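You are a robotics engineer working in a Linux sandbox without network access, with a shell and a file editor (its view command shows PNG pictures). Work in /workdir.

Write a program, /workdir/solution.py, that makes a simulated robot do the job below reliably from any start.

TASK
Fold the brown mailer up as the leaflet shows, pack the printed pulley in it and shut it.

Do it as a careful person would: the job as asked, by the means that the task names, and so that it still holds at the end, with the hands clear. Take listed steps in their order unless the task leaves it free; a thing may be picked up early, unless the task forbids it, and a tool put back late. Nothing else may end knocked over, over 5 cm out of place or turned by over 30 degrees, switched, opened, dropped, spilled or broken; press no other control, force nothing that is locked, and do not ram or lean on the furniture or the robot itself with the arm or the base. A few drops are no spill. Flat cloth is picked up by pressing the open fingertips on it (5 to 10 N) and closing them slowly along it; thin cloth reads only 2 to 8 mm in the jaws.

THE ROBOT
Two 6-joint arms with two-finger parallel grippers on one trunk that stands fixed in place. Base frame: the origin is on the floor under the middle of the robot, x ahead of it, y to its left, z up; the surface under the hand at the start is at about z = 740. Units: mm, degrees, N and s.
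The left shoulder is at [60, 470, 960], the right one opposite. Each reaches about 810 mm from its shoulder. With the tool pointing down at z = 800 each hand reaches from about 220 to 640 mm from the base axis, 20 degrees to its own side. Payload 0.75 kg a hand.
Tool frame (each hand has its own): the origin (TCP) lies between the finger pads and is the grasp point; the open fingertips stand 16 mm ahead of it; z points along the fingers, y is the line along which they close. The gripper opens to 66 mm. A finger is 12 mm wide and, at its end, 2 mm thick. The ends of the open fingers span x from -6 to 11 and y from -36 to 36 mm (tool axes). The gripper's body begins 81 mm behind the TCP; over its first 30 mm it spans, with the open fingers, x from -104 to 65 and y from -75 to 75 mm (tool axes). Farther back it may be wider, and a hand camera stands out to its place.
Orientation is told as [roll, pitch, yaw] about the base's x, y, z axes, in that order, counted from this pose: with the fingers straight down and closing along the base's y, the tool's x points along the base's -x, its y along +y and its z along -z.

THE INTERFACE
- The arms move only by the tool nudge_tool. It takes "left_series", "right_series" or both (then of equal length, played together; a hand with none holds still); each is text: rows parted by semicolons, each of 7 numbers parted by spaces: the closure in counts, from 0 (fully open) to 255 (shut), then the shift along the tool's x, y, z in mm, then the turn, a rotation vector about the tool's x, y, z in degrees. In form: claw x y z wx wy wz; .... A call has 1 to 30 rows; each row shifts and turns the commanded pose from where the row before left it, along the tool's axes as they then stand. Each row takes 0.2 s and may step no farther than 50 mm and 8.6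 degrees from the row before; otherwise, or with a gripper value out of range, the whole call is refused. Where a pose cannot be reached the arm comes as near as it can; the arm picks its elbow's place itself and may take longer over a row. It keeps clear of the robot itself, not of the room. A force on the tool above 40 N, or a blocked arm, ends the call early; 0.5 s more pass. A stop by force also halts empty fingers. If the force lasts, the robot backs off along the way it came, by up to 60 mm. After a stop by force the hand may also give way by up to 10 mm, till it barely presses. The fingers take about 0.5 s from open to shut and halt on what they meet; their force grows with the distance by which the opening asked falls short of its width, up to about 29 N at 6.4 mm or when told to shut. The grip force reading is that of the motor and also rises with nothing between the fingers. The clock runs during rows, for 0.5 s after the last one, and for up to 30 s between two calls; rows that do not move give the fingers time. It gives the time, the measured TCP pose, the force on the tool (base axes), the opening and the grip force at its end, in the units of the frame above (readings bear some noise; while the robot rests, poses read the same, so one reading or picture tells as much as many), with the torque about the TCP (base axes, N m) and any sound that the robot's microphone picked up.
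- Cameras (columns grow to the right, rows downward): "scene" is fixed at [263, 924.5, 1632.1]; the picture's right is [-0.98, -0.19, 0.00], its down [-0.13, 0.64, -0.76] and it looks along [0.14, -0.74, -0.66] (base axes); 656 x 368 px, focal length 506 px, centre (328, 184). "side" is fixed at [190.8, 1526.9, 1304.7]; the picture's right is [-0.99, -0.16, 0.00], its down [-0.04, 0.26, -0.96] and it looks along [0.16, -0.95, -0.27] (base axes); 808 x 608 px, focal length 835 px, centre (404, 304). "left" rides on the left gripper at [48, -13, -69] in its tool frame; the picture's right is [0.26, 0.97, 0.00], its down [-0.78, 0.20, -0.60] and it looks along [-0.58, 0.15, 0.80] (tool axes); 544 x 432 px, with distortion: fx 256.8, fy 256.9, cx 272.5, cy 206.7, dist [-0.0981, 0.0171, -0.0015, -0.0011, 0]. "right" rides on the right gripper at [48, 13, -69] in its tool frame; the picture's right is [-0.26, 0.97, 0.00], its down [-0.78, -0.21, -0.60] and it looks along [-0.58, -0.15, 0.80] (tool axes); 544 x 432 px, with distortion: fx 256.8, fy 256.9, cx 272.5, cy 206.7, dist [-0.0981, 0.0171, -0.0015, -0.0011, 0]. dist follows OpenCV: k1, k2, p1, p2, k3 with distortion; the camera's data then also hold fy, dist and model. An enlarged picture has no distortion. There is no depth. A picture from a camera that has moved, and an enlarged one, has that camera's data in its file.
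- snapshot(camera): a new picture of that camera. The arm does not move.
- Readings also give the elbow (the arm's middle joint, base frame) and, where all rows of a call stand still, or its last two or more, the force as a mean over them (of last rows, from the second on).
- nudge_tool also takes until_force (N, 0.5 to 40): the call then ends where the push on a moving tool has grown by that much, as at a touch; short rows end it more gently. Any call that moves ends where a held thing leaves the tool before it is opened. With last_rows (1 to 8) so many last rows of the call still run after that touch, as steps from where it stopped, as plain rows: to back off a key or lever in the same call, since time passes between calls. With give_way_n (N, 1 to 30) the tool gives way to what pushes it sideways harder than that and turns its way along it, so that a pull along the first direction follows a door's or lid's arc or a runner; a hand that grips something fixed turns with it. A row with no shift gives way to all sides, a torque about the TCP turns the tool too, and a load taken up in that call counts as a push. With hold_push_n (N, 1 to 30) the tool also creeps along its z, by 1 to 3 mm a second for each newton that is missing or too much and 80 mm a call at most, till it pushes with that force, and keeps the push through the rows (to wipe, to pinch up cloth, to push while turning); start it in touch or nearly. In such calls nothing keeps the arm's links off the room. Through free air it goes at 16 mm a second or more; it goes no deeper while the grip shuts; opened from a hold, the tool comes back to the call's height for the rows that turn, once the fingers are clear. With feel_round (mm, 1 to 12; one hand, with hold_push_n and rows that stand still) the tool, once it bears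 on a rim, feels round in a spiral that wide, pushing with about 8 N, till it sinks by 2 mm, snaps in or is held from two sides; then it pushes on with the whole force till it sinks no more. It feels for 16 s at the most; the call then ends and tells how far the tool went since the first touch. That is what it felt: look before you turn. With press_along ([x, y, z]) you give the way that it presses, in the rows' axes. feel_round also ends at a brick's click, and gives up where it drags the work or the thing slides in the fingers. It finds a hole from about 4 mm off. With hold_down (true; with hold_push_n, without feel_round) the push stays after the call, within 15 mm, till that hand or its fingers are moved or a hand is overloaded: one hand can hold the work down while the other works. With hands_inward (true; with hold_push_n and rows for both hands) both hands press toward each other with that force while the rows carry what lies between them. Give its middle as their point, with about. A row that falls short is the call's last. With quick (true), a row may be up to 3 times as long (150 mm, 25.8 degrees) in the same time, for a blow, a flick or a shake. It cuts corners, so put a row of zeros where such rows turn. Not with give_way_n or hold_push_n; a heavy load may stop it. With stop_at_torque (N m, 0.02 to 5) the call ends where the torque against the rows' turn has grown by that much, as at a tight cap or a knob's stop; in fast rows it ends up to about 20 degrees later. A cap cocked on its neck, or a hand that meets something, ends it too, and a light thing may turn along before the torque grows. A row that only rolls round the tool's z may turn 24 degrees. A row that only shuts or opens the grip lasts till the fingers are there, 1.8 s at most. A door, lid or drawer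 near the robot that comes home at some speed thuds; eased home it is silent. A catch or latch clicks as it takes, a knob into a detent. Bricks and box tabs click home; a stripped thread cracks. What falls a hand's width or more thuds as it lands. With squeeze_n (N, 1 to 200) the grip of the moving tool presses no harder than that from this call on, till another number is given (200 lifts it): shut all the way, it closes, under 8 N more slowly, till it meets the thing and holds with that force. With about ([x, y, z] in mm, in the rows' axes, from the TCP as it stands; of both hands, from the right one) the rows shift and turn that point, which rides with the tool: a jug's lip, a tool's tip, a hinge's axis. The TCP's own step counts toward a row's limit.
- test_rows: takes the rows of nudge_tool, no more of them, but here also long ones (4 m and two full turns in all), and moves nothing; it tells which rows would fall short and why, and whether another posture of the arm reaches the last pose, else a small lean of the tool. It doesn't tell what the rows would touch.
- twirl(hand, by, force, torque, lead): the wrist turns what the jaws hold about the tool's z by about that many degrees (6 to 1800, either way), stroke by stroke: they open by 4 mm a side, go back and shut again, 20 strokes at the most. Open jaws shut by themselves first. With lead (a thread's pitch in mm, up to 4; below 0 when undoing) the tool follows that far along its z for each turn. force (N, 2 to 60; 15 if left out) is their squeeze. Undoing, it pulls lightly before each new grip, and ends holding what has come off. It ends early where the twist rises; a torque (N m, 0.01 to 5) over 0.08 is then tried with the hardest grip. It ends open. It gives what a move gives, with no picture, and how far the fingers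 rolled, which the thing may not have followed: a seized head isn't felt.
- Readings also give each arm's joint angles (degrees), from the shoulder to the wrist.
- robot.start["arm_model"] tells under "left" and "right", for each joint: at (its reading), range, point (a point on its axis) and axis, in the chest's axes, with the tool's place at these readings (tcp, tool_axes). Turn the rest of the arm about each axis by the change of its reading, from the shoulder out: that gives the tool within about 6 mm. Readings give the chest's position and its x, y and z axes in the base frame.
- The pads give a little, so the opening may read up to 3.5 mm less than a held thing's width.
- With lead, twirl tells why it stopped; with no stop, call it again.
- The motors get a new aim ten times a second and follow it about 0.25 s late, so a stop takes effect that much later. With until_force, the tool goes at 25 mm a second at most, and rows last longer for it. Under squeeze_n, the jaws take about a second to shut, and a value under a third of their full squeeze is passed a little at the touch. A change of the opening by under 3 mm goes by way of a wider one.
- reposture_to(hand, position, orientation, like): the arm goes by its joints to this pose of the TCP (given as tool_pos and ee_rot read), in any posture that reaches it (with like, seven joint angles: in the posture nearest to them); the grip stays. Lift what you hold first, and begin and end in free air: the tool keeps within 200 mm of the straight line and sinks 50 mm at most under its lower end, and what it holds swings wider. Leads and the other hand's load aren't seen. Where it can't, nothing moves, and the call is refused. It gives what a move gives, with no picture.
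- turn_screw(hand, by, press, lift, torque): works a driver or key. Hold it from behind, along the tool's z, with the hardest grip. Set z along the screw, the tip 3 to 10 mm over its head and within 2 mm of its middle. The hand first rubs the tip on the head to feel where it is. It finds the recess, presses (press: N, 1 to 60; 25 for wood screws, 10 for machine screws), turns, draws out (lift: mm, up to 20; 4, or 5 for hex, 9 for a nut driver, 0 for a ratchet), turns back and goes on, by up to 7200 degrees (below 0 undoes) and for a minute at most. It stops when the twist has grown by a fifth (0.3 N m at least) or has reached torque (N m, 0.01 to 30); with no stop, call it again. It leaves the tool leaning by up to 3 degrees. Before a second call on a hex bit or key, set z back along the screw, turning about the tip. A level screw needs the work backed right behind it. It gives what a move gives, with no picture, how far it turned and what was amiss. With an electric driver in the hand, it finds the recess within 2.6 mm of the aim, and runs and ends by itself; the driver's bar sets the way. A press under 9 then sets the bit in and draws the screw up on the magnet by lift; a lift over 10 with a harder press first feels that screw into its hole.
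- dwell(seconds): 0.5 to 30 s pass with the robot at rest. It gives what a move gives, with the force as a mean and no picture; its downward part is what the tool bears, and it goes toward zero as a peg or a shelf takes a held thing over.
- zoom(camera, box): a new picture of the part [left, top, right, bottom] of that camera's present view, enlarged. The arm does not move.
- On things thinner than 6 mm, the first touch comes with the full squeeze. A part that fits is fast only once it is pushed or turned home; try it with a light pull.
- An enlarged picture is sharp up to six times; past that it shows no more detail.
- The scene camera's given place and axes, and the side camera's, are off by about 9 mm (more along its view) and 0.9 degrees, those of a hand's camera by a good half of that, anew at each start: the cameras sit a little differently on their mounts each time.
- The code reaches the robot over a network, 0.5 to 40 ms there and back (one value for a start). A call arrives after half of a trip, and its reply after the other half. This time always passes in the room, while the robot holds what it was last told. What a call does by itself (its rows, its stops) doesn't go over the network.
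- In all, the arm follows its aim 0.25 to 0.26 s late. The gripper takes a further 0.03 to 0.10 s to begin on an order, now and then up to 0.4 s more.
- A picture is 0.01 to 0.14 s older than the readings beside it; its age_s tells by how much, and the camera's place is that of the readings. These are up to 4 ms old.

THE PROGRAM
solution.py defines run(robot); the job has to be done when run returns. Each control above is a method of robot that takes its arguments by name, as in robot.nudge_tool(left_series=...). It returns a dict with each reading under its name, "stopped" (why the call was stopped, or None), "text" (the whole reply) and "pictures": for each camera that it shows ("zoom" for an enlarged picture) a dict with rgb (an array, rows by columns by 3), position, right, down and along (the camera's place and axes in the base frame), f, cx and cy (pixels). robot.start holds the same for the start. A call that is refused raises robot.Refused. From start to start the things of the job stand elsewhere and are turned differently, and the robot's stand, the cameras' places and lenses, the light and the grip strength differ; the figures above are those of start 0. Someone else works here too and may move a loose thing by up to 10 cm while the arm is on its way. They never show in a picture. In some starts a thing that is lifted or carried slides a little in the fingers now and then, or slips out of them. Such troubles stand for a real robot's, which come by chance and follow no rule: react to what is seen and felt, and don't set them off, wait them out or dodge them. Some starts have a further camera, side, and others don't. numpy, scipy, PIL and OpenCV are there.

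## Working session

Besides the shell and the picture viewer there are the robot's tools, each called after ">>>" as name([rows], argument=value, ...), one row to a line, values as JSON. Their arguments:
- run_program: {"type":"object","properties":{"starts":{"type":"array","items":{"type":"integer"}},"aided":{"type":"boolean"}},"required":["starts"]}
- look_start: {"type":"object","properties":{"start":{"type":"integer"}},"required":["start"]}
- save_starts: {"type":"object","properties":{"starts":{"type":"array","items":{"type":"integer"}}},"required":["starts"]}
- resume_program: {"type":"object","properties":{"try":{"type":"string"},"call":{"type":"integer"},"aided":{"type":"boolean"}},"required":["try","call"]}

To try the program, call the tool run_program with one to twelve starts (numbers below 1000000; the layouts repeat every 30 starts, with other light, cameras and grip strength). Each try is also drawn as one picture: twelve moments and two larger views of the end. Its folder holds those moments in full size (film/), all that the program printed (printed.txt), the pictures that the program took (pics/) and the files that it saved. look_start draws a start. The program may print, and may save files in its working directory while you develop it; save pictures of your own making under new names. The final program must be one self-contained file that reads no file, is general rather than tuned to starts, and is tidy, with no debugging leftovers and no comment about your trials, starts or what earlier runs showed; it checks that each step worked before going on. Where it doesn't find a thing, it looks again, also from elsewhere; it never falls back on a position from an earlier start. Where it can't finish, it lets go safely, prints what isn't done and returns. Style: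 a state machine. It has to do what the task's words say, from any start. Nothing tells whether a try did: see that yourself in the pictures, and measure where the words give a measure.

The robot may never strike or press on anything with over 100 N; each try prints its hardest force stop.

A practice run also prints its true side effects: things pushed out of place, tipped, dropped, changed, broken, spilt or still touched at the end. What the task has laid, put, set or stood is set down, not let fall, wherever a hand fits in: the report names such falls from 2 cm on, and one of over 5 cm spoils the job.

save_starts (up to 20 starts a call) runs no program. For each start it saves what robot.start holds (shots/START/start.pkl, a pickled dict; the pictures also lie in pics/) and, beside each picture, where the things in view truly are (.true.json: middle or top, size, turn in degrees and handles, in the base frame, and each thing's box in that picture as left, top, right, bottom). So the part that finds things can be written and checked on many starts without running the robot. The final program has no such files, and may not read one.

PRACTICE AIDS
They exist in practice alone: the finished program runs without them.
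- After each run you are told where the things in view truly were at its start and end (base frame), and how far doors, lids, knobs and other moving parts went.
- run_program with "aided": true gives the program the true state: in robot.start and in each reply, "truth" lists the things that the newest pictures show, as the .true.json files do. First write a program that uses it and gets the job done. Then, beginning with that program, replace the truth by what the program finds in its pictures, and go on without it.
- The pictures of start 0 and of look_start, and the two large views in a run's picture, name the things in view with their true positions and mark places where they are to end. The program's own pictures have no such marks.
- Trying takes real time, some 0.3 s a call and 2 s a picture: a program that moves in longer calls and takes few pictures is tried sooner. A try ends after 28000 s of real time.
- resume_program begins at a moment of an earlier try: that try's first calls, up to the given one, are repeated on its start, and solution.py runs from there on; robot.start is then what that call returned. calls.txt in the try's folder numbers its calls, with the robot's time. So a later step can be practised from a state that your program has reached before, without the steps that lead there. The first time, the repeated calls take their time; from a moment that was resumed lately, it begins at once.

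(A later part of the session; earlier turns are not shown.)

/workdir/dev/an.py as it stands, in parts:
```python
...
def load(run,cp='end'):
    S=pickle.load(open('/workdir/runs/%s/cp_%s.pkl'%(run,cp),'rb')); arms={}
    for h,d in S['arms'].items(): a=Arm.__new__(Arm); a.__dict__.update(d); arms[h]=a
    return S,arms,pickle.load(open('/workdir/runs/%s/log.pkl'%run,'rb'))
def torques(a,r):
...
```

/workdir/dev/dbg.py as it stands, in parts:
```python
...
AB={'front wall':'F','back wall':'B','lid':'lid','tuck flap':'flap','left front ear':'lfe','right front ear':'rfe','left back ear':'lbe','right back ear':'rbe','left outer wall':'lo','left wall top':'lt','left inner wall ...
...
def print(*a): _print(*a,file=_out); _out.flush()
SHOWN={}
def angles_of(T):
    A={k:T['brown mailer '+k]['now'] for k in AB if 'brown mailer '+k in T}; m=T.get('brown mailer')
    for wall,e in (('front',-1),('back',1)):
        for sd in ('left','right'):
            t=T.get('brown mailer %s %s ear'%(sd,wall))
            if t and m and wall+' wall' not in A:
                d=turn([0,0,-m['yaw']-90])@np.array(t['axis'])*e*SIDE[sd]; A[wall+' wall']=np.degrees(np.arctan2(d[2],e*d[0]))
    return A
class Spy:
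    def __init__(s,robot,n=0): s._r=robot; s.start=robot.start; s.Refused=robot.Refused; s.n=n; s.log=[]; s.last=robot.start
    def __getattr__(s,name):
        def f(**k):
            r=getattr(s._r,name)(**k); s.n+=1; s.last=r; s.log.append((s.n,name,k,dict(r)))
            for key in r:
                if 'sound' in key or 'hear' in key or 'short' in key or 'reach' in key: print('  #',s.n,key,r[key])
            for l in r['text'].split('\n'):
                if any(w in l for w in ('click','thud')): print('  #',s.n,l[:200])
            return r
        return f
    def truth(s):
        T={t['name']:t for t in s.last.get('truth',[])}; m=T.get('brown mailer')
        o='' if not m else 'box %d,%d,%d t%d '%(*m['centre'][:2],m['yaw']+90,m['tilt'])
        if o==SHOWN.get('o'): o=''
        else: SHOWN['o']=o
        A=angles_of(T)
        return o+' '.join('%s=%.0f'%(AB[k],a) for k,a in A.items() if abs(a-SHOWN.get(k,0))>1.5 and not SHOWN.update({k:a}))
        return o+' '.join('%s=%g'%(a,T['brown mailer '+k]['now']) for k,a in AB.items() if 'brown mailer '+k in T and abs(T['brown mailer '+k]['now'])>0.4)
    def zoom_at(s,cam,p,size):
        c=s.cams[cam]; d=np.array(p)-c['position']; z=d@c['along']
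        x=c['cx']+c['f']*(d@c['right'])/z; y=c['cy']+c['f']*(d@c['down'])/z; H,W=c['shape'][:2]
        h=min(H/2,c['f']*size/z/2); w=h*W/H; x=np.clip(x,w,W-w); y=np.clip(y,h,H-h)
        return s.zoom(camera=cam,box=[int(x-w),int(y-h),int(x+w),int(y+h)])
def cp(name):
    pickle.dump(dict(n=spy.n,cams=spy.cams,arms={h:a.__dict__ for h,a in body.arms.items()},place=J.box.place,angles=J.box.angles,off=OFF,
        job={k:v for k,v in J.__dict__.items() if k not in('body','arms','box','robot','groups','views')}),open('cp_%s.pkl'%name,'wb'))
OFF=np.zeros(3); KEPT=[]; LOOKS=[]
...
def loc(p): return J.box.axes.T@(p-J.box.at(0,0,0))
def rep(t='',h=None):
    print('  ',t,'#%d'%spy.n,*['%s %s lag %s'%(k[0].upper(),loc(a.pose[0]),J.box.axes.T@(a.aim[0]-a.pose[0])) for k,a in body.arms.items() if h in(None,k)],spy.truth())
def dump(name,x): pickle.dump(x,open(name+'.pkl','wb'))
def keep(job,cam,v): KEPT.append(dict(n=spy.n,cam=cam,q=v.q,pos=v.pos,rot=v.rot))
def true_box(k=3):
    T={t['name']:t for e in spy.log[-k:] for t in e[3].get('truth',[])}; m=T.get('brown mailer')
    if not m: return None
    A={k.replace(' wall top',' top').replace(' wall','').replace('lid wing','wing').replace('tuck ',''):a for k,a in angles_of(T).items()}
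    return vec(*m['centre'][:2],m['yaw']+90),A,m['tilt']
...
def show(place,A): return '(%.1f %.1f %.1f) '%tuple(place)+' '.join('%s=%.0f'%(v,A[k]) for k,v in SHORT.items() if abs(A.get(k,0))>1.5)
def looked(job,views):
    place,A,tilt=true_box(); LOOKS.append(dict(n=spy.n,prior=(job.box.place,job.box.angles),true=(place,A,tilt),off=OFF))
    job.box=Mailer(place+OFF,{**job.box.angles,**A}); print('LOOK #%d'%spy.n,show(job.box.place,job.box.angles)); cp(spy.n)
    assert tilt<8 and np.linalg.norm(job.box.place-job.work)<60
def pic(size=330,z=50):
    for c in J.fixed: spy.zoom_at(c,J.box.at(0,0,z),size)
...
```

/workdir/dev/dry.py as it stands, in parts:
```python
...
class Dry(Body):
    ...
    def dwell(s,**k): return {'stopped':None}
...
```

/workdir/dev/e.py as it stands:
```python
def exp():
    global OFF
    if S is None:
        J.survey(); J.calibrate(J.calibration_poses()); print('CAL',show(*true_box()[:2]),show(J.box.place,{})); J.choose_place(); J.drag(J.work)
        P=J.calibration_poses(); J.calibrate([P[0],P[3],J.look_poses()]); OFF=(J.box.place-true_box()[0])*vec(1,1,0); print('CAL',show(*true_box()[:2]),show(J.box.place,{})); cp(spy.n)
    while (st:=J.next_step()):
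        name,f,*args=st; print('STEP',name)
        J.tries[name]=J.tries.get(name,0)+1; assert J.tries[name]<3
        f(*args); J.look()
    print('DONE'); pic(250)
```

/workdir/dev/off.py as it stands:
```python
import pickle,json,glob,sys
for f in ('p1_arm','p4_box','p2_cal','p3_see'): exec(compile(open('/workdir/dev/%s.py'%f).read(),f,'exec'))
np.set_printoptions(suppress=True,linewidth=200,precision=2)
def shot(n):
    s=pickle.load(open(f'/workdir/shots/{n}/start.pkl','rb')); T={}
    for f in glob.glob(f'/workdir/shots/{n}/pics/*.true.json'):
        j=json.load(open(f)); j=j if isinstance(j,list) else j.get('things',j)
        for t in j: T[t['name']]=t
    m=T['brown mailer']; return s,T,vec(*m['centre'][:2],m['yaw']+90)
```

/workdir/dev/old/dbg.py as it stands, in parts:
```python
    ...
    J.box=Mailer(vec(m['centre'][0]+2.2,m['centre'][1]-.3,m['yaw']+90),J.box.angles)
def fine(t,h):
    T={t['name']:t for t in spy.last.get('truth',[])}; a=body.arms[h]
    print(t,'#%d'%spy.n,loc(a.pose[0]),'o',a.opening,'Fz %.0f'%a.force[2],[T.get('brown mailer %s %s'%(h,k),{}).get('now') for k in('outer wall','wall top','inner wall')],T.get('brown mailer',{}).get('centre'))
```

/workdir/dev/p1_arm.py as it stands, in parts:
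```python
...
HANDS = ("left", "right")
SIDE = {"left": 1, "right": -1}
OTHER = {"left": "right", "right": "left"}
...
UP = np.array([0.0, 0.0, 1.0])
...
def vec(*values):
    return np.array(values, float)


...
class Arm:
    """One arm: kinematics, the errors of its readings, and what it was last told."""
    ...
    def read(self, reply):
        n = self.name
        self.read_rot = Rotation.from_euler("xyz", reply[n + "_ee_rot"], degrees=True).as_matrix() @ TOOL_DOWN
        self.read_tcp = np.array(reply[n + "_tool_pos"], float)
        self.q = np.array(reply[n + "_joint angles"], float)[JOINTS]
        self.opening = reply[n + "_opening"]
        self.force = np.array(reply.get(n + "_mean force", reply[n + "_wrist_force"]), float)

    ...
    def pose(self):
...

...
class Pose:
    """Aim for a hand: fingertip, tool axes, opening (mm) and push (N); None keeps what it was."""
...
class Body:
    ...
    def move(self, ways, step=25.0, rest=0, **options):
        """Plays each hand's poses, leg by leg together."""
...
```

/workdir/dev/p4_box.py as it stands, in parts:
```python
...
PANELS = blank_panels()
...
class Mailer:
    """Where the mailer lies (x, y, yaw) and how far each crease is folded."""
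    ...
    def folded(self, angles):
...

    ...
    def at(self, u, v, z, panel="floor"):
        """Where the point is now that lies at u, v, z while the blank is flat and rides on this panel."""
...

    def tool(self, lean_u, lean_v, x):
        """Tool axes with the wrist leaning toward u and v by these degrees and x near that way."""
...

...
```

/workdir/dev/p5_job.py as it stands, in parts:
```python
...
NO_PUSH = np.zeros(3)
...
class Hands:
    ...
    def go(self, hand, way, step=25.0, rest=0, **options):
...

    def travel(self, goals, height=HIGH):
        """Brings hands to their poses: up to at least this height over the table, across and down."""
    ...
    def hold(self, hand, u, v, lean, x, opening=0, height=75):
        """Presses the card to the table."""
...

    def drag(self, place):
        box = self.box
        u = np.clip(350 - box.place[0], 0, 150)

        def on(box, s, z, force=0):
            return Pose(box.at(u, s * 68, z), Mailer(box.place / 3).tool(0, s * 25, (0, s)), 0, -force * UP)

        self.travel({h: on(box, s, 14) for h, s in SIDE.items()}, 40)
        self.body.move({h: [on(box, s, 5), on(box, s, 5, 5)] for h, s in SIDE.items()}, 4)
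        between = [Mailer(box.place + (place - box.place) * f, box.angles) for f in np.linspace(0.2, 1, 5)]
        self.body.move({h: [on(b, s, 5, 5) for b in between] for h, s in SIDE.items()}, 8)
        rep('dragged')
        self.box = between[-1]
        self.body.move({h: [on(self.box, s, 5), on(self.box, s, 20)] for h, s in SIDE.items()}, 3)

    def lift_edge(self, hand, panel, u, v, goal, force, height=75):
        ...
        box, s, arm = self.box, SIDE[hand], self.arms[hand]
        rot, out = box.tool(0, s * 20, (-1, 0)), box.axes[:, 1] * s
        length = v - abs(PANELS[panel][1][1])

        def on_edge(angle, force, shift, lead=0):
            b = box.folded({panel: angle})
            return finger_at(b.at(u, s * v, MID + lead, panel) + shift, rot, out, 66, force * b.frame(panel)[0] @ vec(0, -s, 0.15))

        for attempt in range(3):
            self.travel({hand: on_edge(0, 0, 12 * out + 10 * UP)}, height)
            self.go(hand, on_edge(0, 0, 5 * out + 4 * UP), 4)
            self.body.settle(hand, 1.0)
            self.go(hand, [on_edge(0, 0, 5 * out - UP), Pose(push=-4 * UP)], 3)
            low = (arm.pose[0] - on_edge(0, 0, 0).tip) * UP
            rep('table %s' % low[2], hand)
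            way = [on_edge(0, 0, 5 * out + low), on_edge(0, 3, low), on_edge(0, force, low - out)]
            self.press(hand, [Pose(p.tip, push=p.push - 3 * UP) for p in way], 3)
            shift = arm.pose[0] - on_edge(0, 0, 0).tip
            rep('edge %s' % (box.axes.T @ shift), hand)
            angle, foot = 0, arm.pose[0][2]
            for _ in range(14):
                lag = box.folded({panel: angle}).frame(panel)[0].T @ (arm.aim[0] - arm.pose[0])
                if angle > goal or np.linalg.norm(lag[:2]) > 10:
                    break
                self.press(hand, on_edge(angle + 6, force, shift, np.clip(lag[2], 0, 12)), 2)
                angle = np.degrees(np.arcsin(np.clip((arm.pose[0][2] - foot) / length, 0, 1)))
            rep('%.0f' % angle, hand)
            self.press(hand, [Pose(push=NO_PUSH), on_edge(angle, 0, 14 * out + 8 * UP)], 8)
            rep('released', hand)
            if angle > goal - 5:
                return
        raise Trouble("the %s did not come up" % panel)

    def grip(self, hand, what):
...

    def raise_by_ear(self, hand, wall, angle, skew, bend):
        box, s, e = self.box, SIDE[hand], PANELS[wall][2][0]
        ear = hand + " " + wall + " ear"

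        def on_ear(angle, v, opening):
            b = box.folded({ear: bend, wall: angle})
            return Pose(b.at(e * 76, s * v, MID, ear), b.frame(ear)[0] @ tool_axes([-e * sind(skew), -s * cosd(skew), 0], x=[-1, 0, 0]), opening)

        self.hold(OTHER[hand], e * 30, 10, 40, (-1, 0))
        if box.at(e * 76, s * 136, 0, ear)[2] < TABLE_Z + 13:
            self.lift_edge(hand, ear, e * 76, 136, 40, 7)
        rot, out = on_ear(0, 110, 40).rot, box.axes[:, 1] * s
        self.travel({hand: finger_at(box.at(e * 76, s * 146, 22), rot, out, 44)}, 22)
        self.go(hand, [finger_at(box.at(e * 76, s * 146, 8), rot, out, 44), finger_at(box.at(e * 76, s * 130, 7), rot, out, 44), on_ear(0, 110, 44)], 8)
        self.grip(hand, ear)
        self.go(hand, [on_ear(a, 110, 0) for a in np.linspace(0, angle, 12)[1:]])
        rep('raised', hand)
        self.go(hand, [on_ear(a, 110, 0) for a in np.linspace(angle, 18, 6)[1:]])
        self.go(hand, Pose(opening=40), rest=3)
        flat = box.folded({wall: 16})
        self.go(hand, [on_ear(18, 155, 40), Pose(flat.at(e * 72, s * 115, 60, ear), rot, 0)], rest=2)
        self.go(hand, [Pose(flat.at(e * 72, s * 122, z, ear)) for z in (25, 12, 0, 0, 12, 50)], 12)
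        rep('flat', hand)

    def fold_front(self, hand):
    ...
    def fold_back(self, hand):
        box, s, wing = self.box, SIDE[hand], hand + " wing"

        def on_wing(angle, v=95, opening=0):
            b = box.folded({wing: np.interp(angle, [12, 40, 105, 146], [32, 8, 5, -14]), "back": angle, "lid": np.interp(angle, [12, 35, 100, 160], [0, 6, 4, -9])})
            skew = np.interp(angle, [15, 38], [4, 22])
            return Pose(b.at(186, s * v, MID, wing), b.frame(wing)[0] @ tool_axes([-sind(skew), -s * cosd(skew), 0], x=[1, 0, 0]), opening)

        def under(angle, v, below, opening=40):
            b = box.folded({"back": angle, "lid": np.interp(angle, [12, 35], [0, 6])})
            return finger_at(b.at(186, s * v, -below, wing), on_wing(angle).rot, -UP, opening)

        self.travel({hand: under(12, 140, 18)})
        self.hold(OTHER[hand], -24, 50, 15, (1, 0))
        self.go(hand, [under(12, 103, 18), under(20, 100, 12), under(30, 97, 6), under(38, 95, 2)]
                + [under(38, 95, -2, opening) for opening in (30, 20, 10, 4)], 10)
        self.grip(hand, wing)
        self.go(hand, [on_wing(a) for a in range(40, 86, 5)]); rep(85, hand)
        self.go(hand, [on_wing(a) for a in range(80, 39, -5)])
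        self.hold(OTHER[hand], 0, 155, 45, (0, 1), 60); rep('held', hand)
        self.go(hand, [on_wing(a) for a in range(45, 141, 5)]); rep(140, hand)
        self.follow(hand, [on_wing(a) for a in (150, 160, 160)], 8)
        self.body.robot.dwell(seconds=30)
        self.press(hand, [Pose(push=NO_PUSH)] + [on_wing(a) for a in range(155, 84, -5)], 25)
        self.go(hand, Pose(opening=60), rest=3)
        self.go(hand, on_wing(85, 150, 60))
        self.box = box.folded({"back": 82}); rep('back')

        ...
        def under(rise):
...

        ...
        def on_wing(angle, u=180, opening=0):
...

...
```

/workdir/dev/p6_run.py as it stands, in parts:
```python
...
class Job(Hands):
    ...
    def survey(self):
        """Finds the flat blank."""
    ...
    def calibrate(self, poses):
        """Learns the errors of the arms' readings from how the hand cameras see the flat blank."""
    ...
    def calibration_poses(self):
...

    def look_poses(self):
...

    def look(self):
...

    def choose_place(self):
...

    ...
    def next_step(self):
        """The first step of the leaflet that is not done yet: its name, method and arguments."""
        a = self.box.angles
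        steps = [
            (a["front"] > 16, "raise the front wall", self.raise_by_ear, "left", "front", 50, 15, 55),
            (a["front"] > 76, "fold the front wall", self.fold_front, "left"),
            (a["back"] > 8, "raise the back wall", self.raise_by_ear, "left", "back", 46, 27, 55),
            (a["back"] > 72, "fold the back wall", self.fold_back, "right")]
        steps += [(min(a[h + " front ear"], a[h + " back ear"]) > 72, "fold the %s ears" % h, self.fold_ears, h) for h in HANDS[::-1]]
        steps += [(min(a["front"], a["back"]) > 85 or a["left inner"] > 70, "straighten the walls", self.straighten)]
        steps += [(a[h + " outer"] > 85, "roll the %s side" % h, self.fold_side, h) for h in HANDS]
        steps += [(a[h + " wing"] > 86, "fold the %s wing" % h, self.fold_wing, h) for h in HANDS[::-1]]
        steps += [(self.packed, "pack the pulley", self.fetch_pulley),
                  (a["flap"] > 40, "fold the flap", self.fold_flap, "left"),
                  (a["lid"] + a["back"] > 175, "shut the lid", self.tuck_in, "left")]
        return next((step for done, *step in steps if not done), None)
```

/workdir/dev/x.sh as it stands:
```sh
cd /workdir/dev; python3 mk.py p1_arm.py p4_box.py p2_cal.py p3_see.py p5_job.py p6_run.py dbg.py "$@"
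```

```bash
cd /workdir/dev; cat an.py; cat mk.py; cat > lg.py <<'E'
# usage: lg.py RUN first last hand : per-call fingertip (box frame) and truth
import sys,pickle,types
exec(open('/workdir/dev/off.py').read())
src=open('/workdir/dev/dbg.py').read()
exec(src[src.index('AB='):src.index('_out=')]); exec(src[src.index('def angles_of'):src.index('class Spy')])
np.set_printoptions(precision=1)
d='/workdir/runs/'+sys.argv[1]; log=pickle.load(open(d+'/log.pkl','rb')); S=pickle.load(open(d+'/cp_end.pkl','rb'))
arms={}
for h,x in S['arms'].items(): a=Arm.__new__(Arm); a.__dict__.update(x); arms[h]=a
box=Mailer(S['place']); last={}
for n,name,k,r in log:
    if not int(sys.argv[2])<=n<=int(sys.argv[3]): continue
    T={t['name']:t for t in r.get('truth',[])}; A=angles_of(T); m=T.get('brown mailer'); o=''
    if 'left_tool_pos' in r:
        for h in (sys.argv[4:] or HANDS):
            a=arms[h]; a.read(r); o+=' %s %s o%.0f'%(h[0].upper(),box.axes.T@(a.pose[0]-box.at(0,0,0)),a.opening)
    print(n,name[:5],o,(m['centre'][:2],m['yaw']+90,m['tilt']) if m else '',' '.join('%s=%.0f'%(AB[k],v) for k,v in A.items() if abs(v-last.get(k,0))>1 and not last.update({k:v})))
E
python3 lg.py 045_start16 46 76 left; python3 lg.py 045_start1 48 57 left
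```

```text
import sys,pickle
exec(open('/workdir/dev/p1_arm.py').read())
np.set_printoptions(suppress=True,linewidth=200,precision=2)
def load(run,cp='end'):
    S=pickle.load(open('/workdir/runs/%s/cp_%s.pkl'%(run,cp),'rb')); arms={}
    for h,d in S['arms'].items(): a=Arm.__new__(Arm); a.__dict__.update(d); arms[h]=a
    return S,arms,pickle.load(open('/workdir/runs/%s/log.pkl'%run,'rb'))
def torques(a,r):
    a.read(r); at,rot,pts,ax=a.chain(a.q); tcp=at-rot@TIP
    F=np.array(r[a.name+'_wrist_force']); T=np.array(r[a.name+'_torque'])
    return -(cross(ax,tcp-pts)@F/1000+ax@T), cross(ax,at-pts)/1000
import sys,base64,pickle
o=''
for f in sys.argv[1:]:
    if f.endswith('.pkl'):
        b=open(f,'rb').read(); o+='\nSTATE=%r\n'%base64.b64encode(b); print('resume at call',pickle.loads(b)['n'])
    else: o+=open('/workdir/dev/'+f).read()
open('/workdir/solution.py','w').write(o); compile(o,'s','exec')
46 nudge  L [-75.5 109.5  16.6] o66 ([366.0, -8.0], 0.0, 0) 
47 nudge  L [-75.  109.   11.8] o66 ([366.0, -8.0], 0.0, 0) 
48 nudge  L [-75.2 105.   12.3] o66 ([366.0, -8.0], 0.0, 0) 
49 nudge  L [-77.2 103.3  13.8] o66 ([366.0, -8.0], 0.0, 0) lfe=2
50 nudge  L [-77.7 102.5  19.9] o66 ([366.0, -8.0], 0.0, 0) lfe=9
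51 nudge  L [-78.3 101.5  24.8] o66 ([366.0, -8.0], 0.0, 0) lfe=15
52 nudge  L [-84.2  85.9  36.3] o66 ([366.0, -8.0], 0.0, 0) lfe=0
53 nudge  L [-74.8 113.8  43.5] o66 ([366.0, -8.0], 0.0, 0) 
54 nudge  L [-73.4 116.6  24.1] o66 ([366.0, -8.0], 0.0, 0) 
55 nudge  L [-74.  108.4  17.4] o66 ([366.0, -8.0], 0.0, 0) 
56 nudge  L [-75.2 109.2  16.7] o66 ([366.0, -8.0], 0.0, 0) 
57 nudge  L [-76.2 110.5  16.2] o66 ([366.0, -8.0], 0.0, 0) 
58 nudge  L [-78.  110.3  12.5] o66 ([366.0, -8.0], 0.0, 0) 
59 nudge  L [-78.5 103.7  11.5] o66 ([366.0, -8.0], 0.0, 0) 
60 nudge  L [-78.8 103.6  14.1] o66 ([366.0, -8.0], 0.0, 0) lfe=3
61 nudge  L [-79.2 102.   20.4] o66 ([366.0, -8.0], 1.0, 0) lfe=10
62 nudge  L [-79.  101.1  26.5] o66 ([366.0, -8.0], 1.0, 0) lfe=17
63 nudge  L [-89.5  84.8  35.1] o66 ([366.0, -8.0], 1.0, 0) lfe=2
64 nudge  L [-76.7 114.   42.8] o66 ([366.0, -8.0], 1.0, 0) 
65 nudge  L [-73.6 115.3  22.8] o66 ([366.0, -8.0], 1.0, 0) 
66 nudge  L [-74.4 107.9  18.1] o66 ([366.0, -8.0], 1.0, 0) 
67 nudge  L [-74.2 108.7  16.7] o66 ([366.0, -8.0], 1.0, 0) 
68 nudge  L [-78.1 110.1  15.7] o66 ([366.0, -8.0], 1.0, 0) 
69 nudge  L [-74.9 110.4  16. ] o66 ([366.0, -8.0], 1.0, 0) 
70 nudge  L [-75.7 110.6  17.8] o66 ([366.0, -8.0], 1.0, 0) 
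71 nudge  L [-76.5 112.   11.8] o66 ([366.0, -8.0], 1.0, 0) 
72 nudge  L [-79.1 102.6  12.6] o66 ([366.0, -8.0], 1.0, 0) 
73 nudge  L [-80.  102.2  16.2] o66 ([366.0, -8.0], 1.0, 0) lfe=7
74 nudge  L [-79.7 101.5  22.3] o66 ([366.0, -8.0], 1.0, 0) lfe=14
75 nudge  L [-85.2  87.4  31.9] o66 ([366.0, -8.0], 1.0, 0) lfe=39
76 nudge  L [-75.2 116.3  41.1] o66 ([366.0, -8.0], 1.0, 0) lfe=16
48 nudge  L [-82.9 105.2  11.3] o66 ([375.0, -11.0], -6.0, 0) 
49 nudge  L [-82.7 100.4  11.4] o66 ([375.0, -11.0], -6.0, 0) 
50 nudge  L [-83.1 100.4  13.9] o66 ([375.0, -11.0], -6.0, 0) lfe=3
51 nudge  L [-84.4  99.8  18.6] o66 ([375.0, -10.0], -6.0, 0) lfe=9
52 nudge  L [-84.1  98.9  23.7] o66 ([375.0, -10.0], -6.0, 0) lfe=14
53 nudge  L [-84.3  96.4  30.2] o66 ([375.0, -10.0], -6.0, 0) lfe=22
54 nudge  L [-84.4  94.4  34.8] o66 ([375.0, -10.0], -6.0, 0) lfe=28
55 nudge  L [-83.7  91.6  39.8] o66 ([375.0, -10.0], -6.0, 0) lfe=35
56 nudge  L [-83.7  86.6  46.4] o66 ([375.0, -10.0], -6.0, 0) lfe=44
57 nudge  L [-82.7 100.1  53.9] o66 ([375.0, -10.0], -6.0, 0) lfe=18
```

```bash
cd /workdir/dev; python3 - <<'E'
import re
s=open('p5_job.py').read()
s=s.replace('''        for attempt in range(3):
            self.travel({hand: on_edge(0, 0, 12 * out + 10 * UP)}, height)''','''        for attempt in range(5):
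            self.travel({hand: on_edge(0, 0, 12 * out + 10 * UP)}, height)''')
s=s.replace('''                angle = np.degrees(np.arcsin(np.clip((arm.pose[0][2] - foot) / length, 0, 1)))
''','''                angle = np.degrees(np.arcsin(np.clip((arm.pose[0][2] - foot) / length, 0, 1)))
                if 12 < angle < 20:
                    self.body.robot.dwell(seconds=3)
''')
s=s.replace('def raise_by_ear(self, hand, wall, angle, skew, bend):','def raise_by_ear(self, hand, wall, angle, skew, rest, bend=55):')
s=s.replace('np.linspace(angle, 18, 6)','np.linspace(angle, rest + 2, 6)').replace('flat = box.folded({wall: 16})','flat = box.folded({wall: rest})').replace('on_ear(18, 155, 40)','on_ear(rest + 2, 155, 40)')
s=s.replace('''        box, s, e = self.box, SIDE[hand], PANELS[wall][2][0]
        ear = hand + " " + wall + " ear"

        def on_ear(angle, v, opening):''','''        box, s, e = self.box, SIDE[hand], PANELS[wall][2][0]
        ear, start = hand + " " + wall + " ear", box.angles[wall]

        def on_ear(angle, v, opening):''')
s=s.replace('rot, out, 44), on_ear(0, 110, 44)], 8)','rot, out, 44), on_ear(start, 110, 44)], 8)').replace('np.linspace(0, angle, 12)[1:]','np.linspace(start, angle, 12)[1:]')
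s=s.replace('flat = box.folded({wall: rest})','flat = box.folded({wall: rest, ear: 0})')
s=s.replace('''        rep('flat', hand)
''','''        self.box = box.folded({wall: rest - 3, ear: 10}); rep('flat', hand)
''')
s=s.replace('''        self.travel({hand: under(12, 140, 18)})
        self.hold(OTHER[hand], -24, 50, 15, (1, 0))
        self.go(hand, [under(12, 103, 18), under(20, 100, 12), under(30, 97, 6), under(38, 95, 2)]
                + [under(38, 95, -2, opening) for opening in (30, 20, 10, 4)], 10)
        self.grip(hand, wing)
        self.go(hand, [on_wing(a) for a in range(40, 86, 5)]); rep(85, hand)
''','''        start = box.angles["back"]
        if start < 25:
            self.raise_by_ear(OTHER[hand], "back", 46, 27, 16)
            self.travel(self.look_poses())
        self.travel({hand: under(12, 140, 18) if start < 38 else on_wing(start, 140, 50)})
        self.hold(OTHER[hand], -24, 50, 15, (1, 0))
        if start < 38:
            self.go(hand, [under(12, 103, 18), under(20, 100, 12), under(30, 97, 6), under(38, 95, 2)]
                    + [under(38, 95, -2, opening) for opening in (30, 20, 10, 4)], 10)
        else:
            self.go(hand, on_wing(start, opening=50), 10)
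        self.grip(hand, wing)
        self.go(hand, [on_wing(a) for a in np.linspace(max(start, 40), 85, 10)]); rep(85, hand)
''')
s=s.replace('''        self.body.move({h: [on(b, s, 5, 5) for b in between] for h, s in SIDE.items()}, 8)
''','''        for b in between + between[-1:]:
            self.body.move({h: on(b, s, 5, 5, self.arms[h].felt) for h, s in SIDE.items()}, 8); rep('drag')
''').replace('''        def on(box, s, z, force=0):
            return Pose(box.at(u, s * 68, z), Mailer(box.place / 3).tool(0, s * 25, (0, s)), 0, -force * UP)''','''        def on(box, s, z, force=0, pull=NO_PUSH):
            return Pose(box.at(u, s * 68, z), Mailer(box.place / 3).tool(0, s * 25, (0, s)), 0, vec(*np.clip(pull[:2], -4, 4), -force))''')
open('p5_job.py','w').write(s)
s=open('p6_run.py').read()
s=s.replace('''            (a["front"] > 16, "raise the front wall", self.raise_by_ear, "left", "front", 50, 15, 55),''','''            (a["front"] > 13, "raise the front wall", self.raise_by_ear, "left", "front", 53, 15, 22),''')
s=s.replace('''            (a["back"] > 8, "raise the back wall", self.raise_by_ear, "left", "back", 46, 27, 55),
''','')
open('p6_run.py','w').write(s)
s=open('dbg.py').read()
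s=s.replace('def dump(','''def fine(t,h):
    T={t['name']:t for t in spy.last.get('truth',[])}; a=body.arms[h]
    print('  ',t,'#%d'%spy.n,loc(a.pose[0]),'o',a.opening,'Fz %.0f'%a.force[2],[T.get('brown mailer %s %s'%(h,k),{}).get('now') for k in('outer wall','wall top','inner wall')],T.get('brown mailer',{}).get('centre'))
def dump(''').replace('assert tilt<8 and','assert tilt<15 and')
open('dbg.py','w').write(s)
open('e.py','w').write('''def exp():
    global OFF
    if S is None:
        J.survey(); J.calibrate(J.calibration_poses()); print('CAL',show(*true_box()[:2]),show(J.box.place,{})); J.choose_place()
        for k in range(3):
            J.drag(J.work); P=J.calibration_poses(); J.calibrate([P[3-k],J.look_poses()]); OFF=(J.box.place-true_box()[0])*vec(1,1,0); print('CAL',show(*true_box()[:2]),show(J.box.place,{}))
            if np.linalg.norm((J.box.place-J.work)*vec(1,0.7,3))<11: break
        cp(spy.n)
    while (st:=J.next_step()):
        name,f,*args=st; print('STEP',name)
        J.tries[name]=J.tries.get(name,0)+1; assert J.tries[name]<3
        f(*args); J.look()
    print('DONE'); pic(250)
''')
E
sh x.sh e.py
```

```text
(no output)
```

>>> run_program(starts=[1,0,14,16], aided=true)

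```text
start 1: the program ran to its end; ended at 481 s after 233 calls; force stops 0; side effects: none; picture: runs/046_start1/film.png
truly, at the start (base frame, mm): brown mailer middle [393.0, 18.0, 741.0], turned -96.0 degrees; printed pulley middle [562.0, 301.0, 756.0], turned 72.0 degrees; brown mailer inside top [397.0, 17.0, 743.0], turned -96.0 degrees; brown mailer right front ear middle [304.0, -83.0, 741.0], turned to -0.0 degrees (shut 90.0, open 0.0); brown mailer right outer wall middle [382.0, -97.0, 741.0], turned to -0.0 degrees (shut 90.0, open 0.0); brown mailer right wall top middle [379.0, -127.0, 741.0], turned to 0.0 degrees (shut 90.0, open 0.0); brown mailer right inner wall middle [376.0, -156.0, 741.0], turned to 0.0 degrees (shut 90.0, open 0.0); brown mailer front wall middle [313.0, 25.0, 741.0], turned to 0.0 degrees (shut 90.0, open 0.0); brown mailer right back ear middle [461.0, -98.0, 741.0], turned to 0.0 degrees (shut 90.0, open 0.0); brown mailer back wall middle [473.0, 10.0, 741.0], turned to -0.0 degrees (shut 90.0, open 0.0); brown mailer left inner wall middle [410.0, 191.0, 741.0], turned to 0.0 degrees (shut 90.0, open 0.0); brown mailer left wall top middle [407.0, 162.0, 741.0], turned to 0.0 degrees (shut 90.0, open 0.0); brown mailer left front ear middle [325.0, 133.0, 741.0], turned to -0.0 degrees (shut 90.0, open 0.0); brown mailer left outer wall middle [404.0, 132.0, 741.0], turned to -0.0 degrees (shut 90.0, open 0.0); brown mailer right lid wing middle [543.0, -94.0, 741.0], turned to 0.0 degrees (shut 90.0, open 0.0); brown mailer lid middle [552.0, 2.0, 741.0], turned to -0.0 degrees (shut 90.0, open 0.0)
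truly, at the end (base frame, mm): brown mailer middle [384.0, -14.0, 742.0], turned -98.0 degrees; printed pulley middle [562.0, 301.0, 756.0], turned 72.0 degrees; brown mailer inside top [388.0, -14.0, 743.0], turned -98.0 degrees; brown mailer left lid wing middle [449.0, 74.0, 848.0], turned to 1.5 degrees (shut 90.0, open 0.0); brown mailer right lid wing middle [422.0, -116.0, 848.0], turned to 0.5 degrees (shut 90.0, open 0.0); brown mailer tuck flap middle [431.0, -20.0, 922.0], turned to 0.0 degrees (shut 90.0, open 0.0); brown mailer left front ear middle [364.0, 76.0, 769.0], turned to 86.5 degrees (shut 90.0, open 0.0); brown mailer right front ear middle [340.0, -95.0, 769.0], turned to 85.1 degrees (shut 90.0, open 0.0); brown mailer lid middle [436.0, -21.0, 847.0], turned to 5.8 degrees (shut 90.0, open 0.0); brown mailer left back ear middle [428.0, 69.0, 767.0], turned to 82.9 degrees (shut 90.0, open 0.0); brown mailer right inner wall middle [360.0, -186.0, 741.0], turned to 0.7 degrees (shut 90.0, open 0.0); brown mailer right back ear middle [403.0, -106.0, 767.0], turned to 79.9 degrees (shut 90.0, open 0.0); brown mailer right wall top middle [364.0, -157.0, 742.0], turned to -0.7 degrees (shut 90.0, open 0.0); brown mailer left wall top middle [404.0, 130.0, 742.0], turned to -0.7 degrees (shut 90.0, open 0.0); brown mailer left inner wall middle [408.0, 159.0, 742.0], turned to 0.6 degrees (shut 90.0, open 0.0); brown mailer left outer wall middle [400.0, 100.0, 742.0], turned to 0.1 degrees (shut 90.0, open 0.0)
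truly, parts that move: brown mailer right front ear turns from 90 (shut) to 0 (open) degrees: -0 at the start, -15.1 to 147.9 on the way, 85.1 at the end; brown mailer right outer wall turns from 90 (shut) to 0 (open) degrees: -0 at the start, -0.2 to 0.7 on the way, -0 at the end; brown mailer right wall top turns from 90 (shut) to 0 (open) degrees: 0 at the start, -1.1 to 0.1 on the way, -0.7 at the end; brown mailer right inner wall turns from 90 (shut) to 0 (open) degrees: 0 at the start, 0 to 1.4 on the way, 0.7 at the end; brown mailer front wall turns from 90 (shut) to 0 (open) degrees: 0 at the start, 0 to 141.9 on the way, 84.9 at the end; brown mailer right back ear turns from 90 (shut) to 0 (open) degrees: 0 at the start, -26 to 139.6 on the way, 79.9 at the end; brown mailer back wall turns from 90 (shut) to 0 (open) degrees: -0 at the start, -0 to 88.6 on the way, 88.6 at the end; brown mailer left inner wall turns from 90 (shut) to 0 (open) degrees: 0 at the start, 0 to 1.2 on the way, 0.6 at the end

start 0: the program ran to its end; ended at 533 s after 263 calls; force stops 0; side effects: none; picture: runs/046_start0/film.png
truly, at the start (base frame, mm): brown mailer middle [392.0, -29.0, 741.0], turned -110.0 degrees; printed pulley middle [548.0, 286.0, 756.0], turned 83.0 degrees; brown mailer inside top [396.0, -30.0, 743.0], turned -110.0 degrees; brown mailer left inner wall middle [452.0, 134.0, 741.0], turned to 0.0 degrees (shut 90.0, open 0.0); brown mailer right outer wall middle [352.0, -137.0, 741.0], turned to -0.0 degrees (shut 90.0, open 0.0); brown mailer right front ear middle [280.0, -103.0, 741.0], turned to -0.0 degrees (shut 90.0, open 0.0); order tray middle [548.0, 286.0, 745.0], turned 83.0 degrees; brown mailer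 right wall top middle [342.0, -165.0, 741.0], turned to 0.0 degrees (shut 90.0, open 0.0); brown mailer left wall top middle [442.0, 107.0, 741.0], turned to 0.0 degrees (shut 90.0, open 0.0); brown mailer right inner wall middle [331.0, -192.0, 741.0], turned to 0.0 degrees (shut 90.0, open 0.0); brown mailer front wall middle [317.0, -1.0, 741.0], turned to 0.0 degrees (shut 90.0, open 0.0); brown mailer right back ear middle [428.0, -158.0, 741.0], turned to 0.0 degrees (shut 90.0, open 0.0); brown mailer left front ear middle [355.0, 100.0, 741.0], turned to -0.0 degrees (shut 90.0, open 0.0); brown mailer left outer wall middle [432.0, 79.0, 741.0], turned to -0.0 degrees (shut 90.0, open 0.0); brown mailer back wall middle [468.0, -57.0, 741.0], turned to -0.0 degrees (shut 90.0, open 0.0); brown mailer right lid wing middle [509.0, -175.0, 741.0], turned to 0.0 degrees (shut 90.0, open 0.0)
truly, at the end (base frame, mm): brown mailer middle [388.0, -22.0, 742.0], turned -100.0 degrees; printed pulley middle [548.0, 286.0, 756.0], turned 83.0 degrees; brown mailer inside top [392.0, -22.0, 743.0], turned -100.0 degrees; brown mailer right lid wing middle [420.0, -125.0, 848.0], turned to 0.5 degrees (shut 90.0, open 0.0); brown mailer left lid wing middle [455.0, 64.0, 848.0], turned to 1.5 degrees (shut 90.0, open 0.0); brown mailer tuck flap middle [432.0, -30.0, 922.0], turned to 0.0 degrees (shut 90.0, open 0.0); brown mailer left front ear middle [371.0, 69.0, 769.0], turned to 86.7 degrees (shut 90.0, open 0.0); brown mailer right front ear middle [340.0, -100.0, 769.0], turned to 86.7 degrees (shut 90.0, open 0.0); brown mailer lid middle [438.0, -31.0, 847.0], turned to 5.4 degrees (shut 90.0, open 0.0); brown mailer right inner wall middle [356.0, -193.0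, 741.0], turned to 0.9 degrees (shut 90.0, open 0.0); brown mailer right back ear middle [402.0, -114.0, 767.0], turned to 81.3 degrees (shut 90.0, open 0.0); brown mailer right wall top middle [362.0, -164.0, 742.0], turned to -1.0 degrees (shut 90.0, open 0.0); brown mailer left back ear middle [434.0, 59.0, 767.0], turned to 83.0 degrees (shut 90.0, open 0.0); brown mailer right outer wall middle [367.0, -135.0, 742.0], turned to 0.1 degrees (shut 90.0, open 0.0); brown mailer left wall top middle [414.0, 121.0, 742.0], turned to -0.7 degrees (shut 90.0, open 0.0); brown mailer left inner wall middle [420.0, 150.0, 742.0], turned to 0.7 degrees (shut 90.0, open 0.0)
truly, parts that move: brown mailer left inner wall turns from 90 (shut) to 0 (open) degrees: 0 at the start, 0 to 1.2 on the way, 0.7 at the end; brown mailer right outer wall turns from 90 (shut) to 0 (open) degrees: -0 at the start, -0.1 to 0.8 on the way, 0.1 at the end; brown mailer right front ear turns from 90 (shut) to 0 (open) degrees: -0 at the start, -14.1 to 150.6 on the way, 86.7 at the end; brown mailer right wall top turns from 90 (shut) to 0 (open) degrees: 0 at the start, -1.2 to 0.1 on the way, -1 at the end; brown mailer left wall top turns from 90 (shut) to 0 (open) degrees: 0 at the start, -1 to 1.1 on the way, -0.7 at the end; brown mailer right inner wall turns from 90 (shut) to 0 (open) degrees: 0 at the start, 0 to 1.5 on the way, 0.9 at the end; brown mailer front wall turns from 90 (shut) to 0 (open) degrees: 0 at the start, 0 to 141.5 on the way, 84.6 at the end; brown mailer right back ear turns from 90 (shut) to 0 (open) degrees: 0 at the start, -27.8 to 141.8 on the way, 81.3 at the end

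start 14: the program ran to its end; ended at 507 s after 245 calls; force stops 0; side effects: none; picture: runs/046_start14/film.png
truly, at the start (base frame, mm): brown mailer middle [257.0, -7.0, 741.0], turned -92.0 degrees; printed pulley middle [449.0, 318.0, 756.0], turned 101.0 degrees; brown mailer inside top [261.0, -7.0, 743.0], turned -92.0 degrees; order tray middle [449.0, 318.0, 745.0], turned 101.0 degrees; brown mailer right outer wall middle [254.0, -122.0, 741.0], turned to -0.0 degrees (shut 90.0, open 0.0); brown mailer right back ear middle [333.0, -118.0, 741.0], turned to 0.0 degrees (shut 90.0, open 0.0); brown mailer right wall top middle [253.0, -152.0, 741.0], turned to 0.0 degrees (shut 90.0, open 0.0); brown mailer back wall middle [338.0, -10.0, 741.0], turned to -0.0 degrees (shut 90.0, open 0.0); brown mailer right inner wall middle [252.0, -181.0, 741.0], turned to 0.0 degrees (shut 90.0, open 0.0); brown mailer right front ear middle [175.0, -113.0, 741.0], turned to -0.0 degrees (shut 90.0, open 0.0); brown mailer front wall middle [177.0, -5.0, 741.0], turned to 0.0 degrees (shut 90.0, open 0.0); brown mailer right lid wing middle [415.0, -108.0, 741.0], turned to 0.0 degrees (shut 90.0, open 0.0); brown mailer lid middle [417.0, -12.0, 741.0], turned to -0.0 degrees (shut 90.0, open 0.0); brown mailer left inner wall middle [262.0, 167.0, 741.0], turned to 0.0 degrees (shut 90.0, open 0.0); brown mailer left wall top middle [262.0, 138.0, 741.0], turned to 0.0 degrees (shut 90.0, open 0.0); brown mailer left back ear middle [340.0, 99.0, 741.0], turned to 0.0 degrees (shut 90.0, open 0.0)
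truly, at the end (base frame, mm): brown mailer middle [375.0, -7.0, 742.0], turned -96.0 degrees; printed pulley middle [449.0, 318.0, 756.0], turned 101.0 degrees; brown mailer inside top [379.0, -7.0, 743.0], turned -96.0 degrees; brown mailer left lid wing middle [435.0, 84.0, 848.0], turned to 1.4 degrees (shut 90.0, open 0.0); brown mailer right lid wing middle [416.0, -108.0, 848.0], turned to 0.5 degrees (shut 90.0, open 0.0); brown mailer tuck flap middle [421.0, -11.0, 922.0], turned to 0.0 degrees (shut 90.0, open 0.0); brown mailer left front ear middle [350.0, 82.0, 769.0], turned to 86.3 degrees (shut 90.0, open 0.0); brown mailer right front ear middle [333.0, -90.0, 769.0], turned to 85.7 degrees (shut 90.0, open 0.0); brown mailer lid middle [426.0, -12.0, 847.0], turned to 4.0 degrees (shut 90.0, open 0.0); brown mailer left back ear middle [414.0, 78.0, 767.0], turned to 82.7 degrees (shut 90.0, open 0.0); brown mailer right inner wall middle [358.0, -180.0, 741.0], turned to 0.9 degrees (shut 90.0, open 0.0); brown mailer right back ear middle [397.0, -98.0, 767.0], turned to 81.4 degrees (shut 90.0, open 0.0); brown mailer left wall top middle [389.0, 137.0, 742.0], turned to -0.7 degrees (shut 90.0, open 0.0); brown mailer right wall top middle [361.0, -151.0, 742.0], turned to -1.0 degrees (shut 90.0, open 0.0); brown mailer left inner wall middle [392.0, 166.0, 742.0], turned to 0.6 degrees (shut 90.0, open 0.0); brown mailer left outer wall middle [386.0, 107.0, 742.0], turned to 0.1 degrees (shut 90.0, open 0.0)
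truly, parts that move: brown mailer right outer wall turns from 90 (shut) to 0 (open) degrees: -0 at the start, -0.1 to 0.8 on the way, -0 at the end; brown mailer right back ear turns from 90 (shut) to 0 (open) degrees: 0 at the start, -29.7 to 142.1 on the way, 81.4 at the end; brown mailer right wall top turns from 90 (shut) to 0 (open) degrees: 0 at the start, -1.1 to 0 on the way, -1 at the end; brown mailer back wall turns from 90 (shut) to 0 (open) degrees: -0 at the start, -0 to 89.5 on the way, 89.5 at the end; brown mailer right inner wall turns from 90 (shut) to 0 (open) degrees: 0 at the start, 0 to 1.4 on the way, 0.9 at the end; brown mailer right front ear turns from 90 (shut) to 0 (open) degrees: -0 at the start, -13 to 148.7 on the way, 85.7 at the end; brown mailer front wall turns from 90 (shut) to 0 (open) degrees: 0 at the start, 0 to 140.9 on the way, 84.3 at the end; brown mailer right lid wing turns from 90 (shut) to 0 (open) degrees: 0 at the start, -11.6 to 9.4 on the way, 0.5 at the end

start 16: the program ran to its end; ended at 151 s after 113 calls; force stops 0; side effects: po box is still touched; picture: runs/046_start16/film.png
truly, at the start (base frame, mm): brown mailer middle [355.0, 66.0, 741.0], turned -82.0 degrees; printed pulley middle [345.0, 341.0, 756.0], turned 176.0 degrees; brown mailer inside top [359.0, 67.0, 743.0], turned -82.0 degrees; brown mailer right outer wall middle [372.0, -48.0, 741.0], turned to -0.0 degrees (shut 90.0, open 0.0); brown mailer right wall top middle [377.0, -77.0, 741.0], turned to 0.0 degrees (shut 90.0, open 0.0); brown mailer right front ear middle [293.0, -53.0, 741.0], turned to -0.0 degrees (shut 90.0, open 0.0); brown mailer right inner wall middle [381.0, -106.0, 741.0],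 turned to 0.0 degrees (shut 90.0, open 0.0); order tray middle [345.0, 341.0, 745.0], turned 176.0 degrees; brown mailer right back ear middle [450.0, -29.0, 741.0], turned to 0.0 degrees (shut 90.0, open 0.0); brown mailer front wall middle [276.0, 54.0, 741.0], turned to 0.0 degrees (shut 90.0, open 0.0); brown mailer back wall middle [435.0, 78.0, 741.0], turned to -0.0 degrees (shut 90.0, open 0.0); brown mailer right lid wing middle [528.0, -5.0, 741.0], turned to 0.0 degrees (shut 90.0, open 0.0); brown mailer left inner wall middle [330.0, 239.0, 741.0], turned to 0.0 degrees (shut 90.0, open 0.0); brown mailer left back ear middle [418.0, 185.0, 741.0], turned to 0.0 degrees (shut 90.0, open 0.0); brown mailer lid middle [513.0, 90.0, 741.0], turned to -0.0 degrees (shut 90.0, open 0.0); brown mailer left wall top middle [334.0, 210.0, 741.0], turned to 0.0 degrees (shut 90.0, open 0.0)
truly, at the end (base frame, mm): brown mailer middle [364.0, -16.0, 741.0], turned -93.0 degrees; printed pulley middle [345.0, 341.0, 756.0], turned 176.0 degrees; brown mailer inside top [368.0, -16.0, 743.0], turned -93.0 degrees; brown mailer left front ear middle [291.0, 96.0, 748.0], turned to 15.4 degrees (shut 90.0, open 0.0); brown mailer front wall middle [284.0, -12.0, 741.0], turned to 0.0 degrees (shut 90.0, open 0.0); brown mailer left outer wall middle [371.0, 99.0, 742.0], turned to 0.0 degrees (shut 90.0, open 0.0); brown mailer left wall top middle [372.0, 129.0, 742.0], turned to -0.0 degrees (shut 90.0, open 0.0); brown mailer left inner wall middle [374.0, 158.0, 742.0], turned to -0.0 degrees (shut 90.0, open 0.0); brown mailer right outer wall middle [358.0, -131.0, 742.0], turned to 0.1 degrees (shut 90.0, open 0.0); brown mailer back wall middle [445.0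, -21.0, 742.0], turned to 0.0 degrees (shut 90.0, open 0.0); brown mailer right front ear middle [279.0, -120.0, 742.0], turned to 0.0 degrees (shut 90.0, open 0.0); brown mailer right wall top middle [356.0, -161.0, 742.0], turned to -0.0 degrees (shut 90.0, open 0.0); brown mailer right back ear middle [437.0, -129.0, 742.0], turned to 0.0 degrees (shut 90.0, open 0.0); brown mailer left back ear middle [449.0, 88.0, 742.0], turned to 0.0 degrees (shut 90.0, open 0.0); brown mailer right inner wall middle [354.0, -190.0, 742.0], turned to -0.0 degrees (shut 90.0, open 0.0); brown mailer lid middle [523.0, -25.0, 742.0], turned to 0.0 degrees (shut 90.0, open 0.0)
truly, parts that move: brown mailer right outer wall turns from 90 (shut) to 0 (open) degrees: -0 at the start, -0 to 0.2 on the way, 0.1 at the end; brown mailer right wall top turns from 90 (shut) to 0 (open) degrees: 0 at the start, 0 to 0 on the way, -0 at the end; brown mailer right front ear turns from 90 (shut) to 0 (open) degrees: -0 at the start, -0 to -0 on the way, 0 at the end; brown mailer right inner wall turns from 90 (shut) to 0 (open) degrees: 0 at the start, 0 to 0 on the way, -0 at the end; brown mailer right back ear turns from 90 (shut) to 0 (open) degrees: 0 at the start, 0 to 0 on the way, 0 at the end; brown mailer front wall turns from 90 (shut) to 0 (open) degrees: 0 at the start, 0 to 0.6 on the way, 0 at the end; brown mailer back wall turns from 90 (shut) to 0 (open) degrees: -0 at the start, -0 to -0 on the way, 0 at the end; brown mailer right lid wing turns from 90 (shut) to 0 (open) degrees: 0 at the start, 0 to 0.1 on the way, 0.1 at the end
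```

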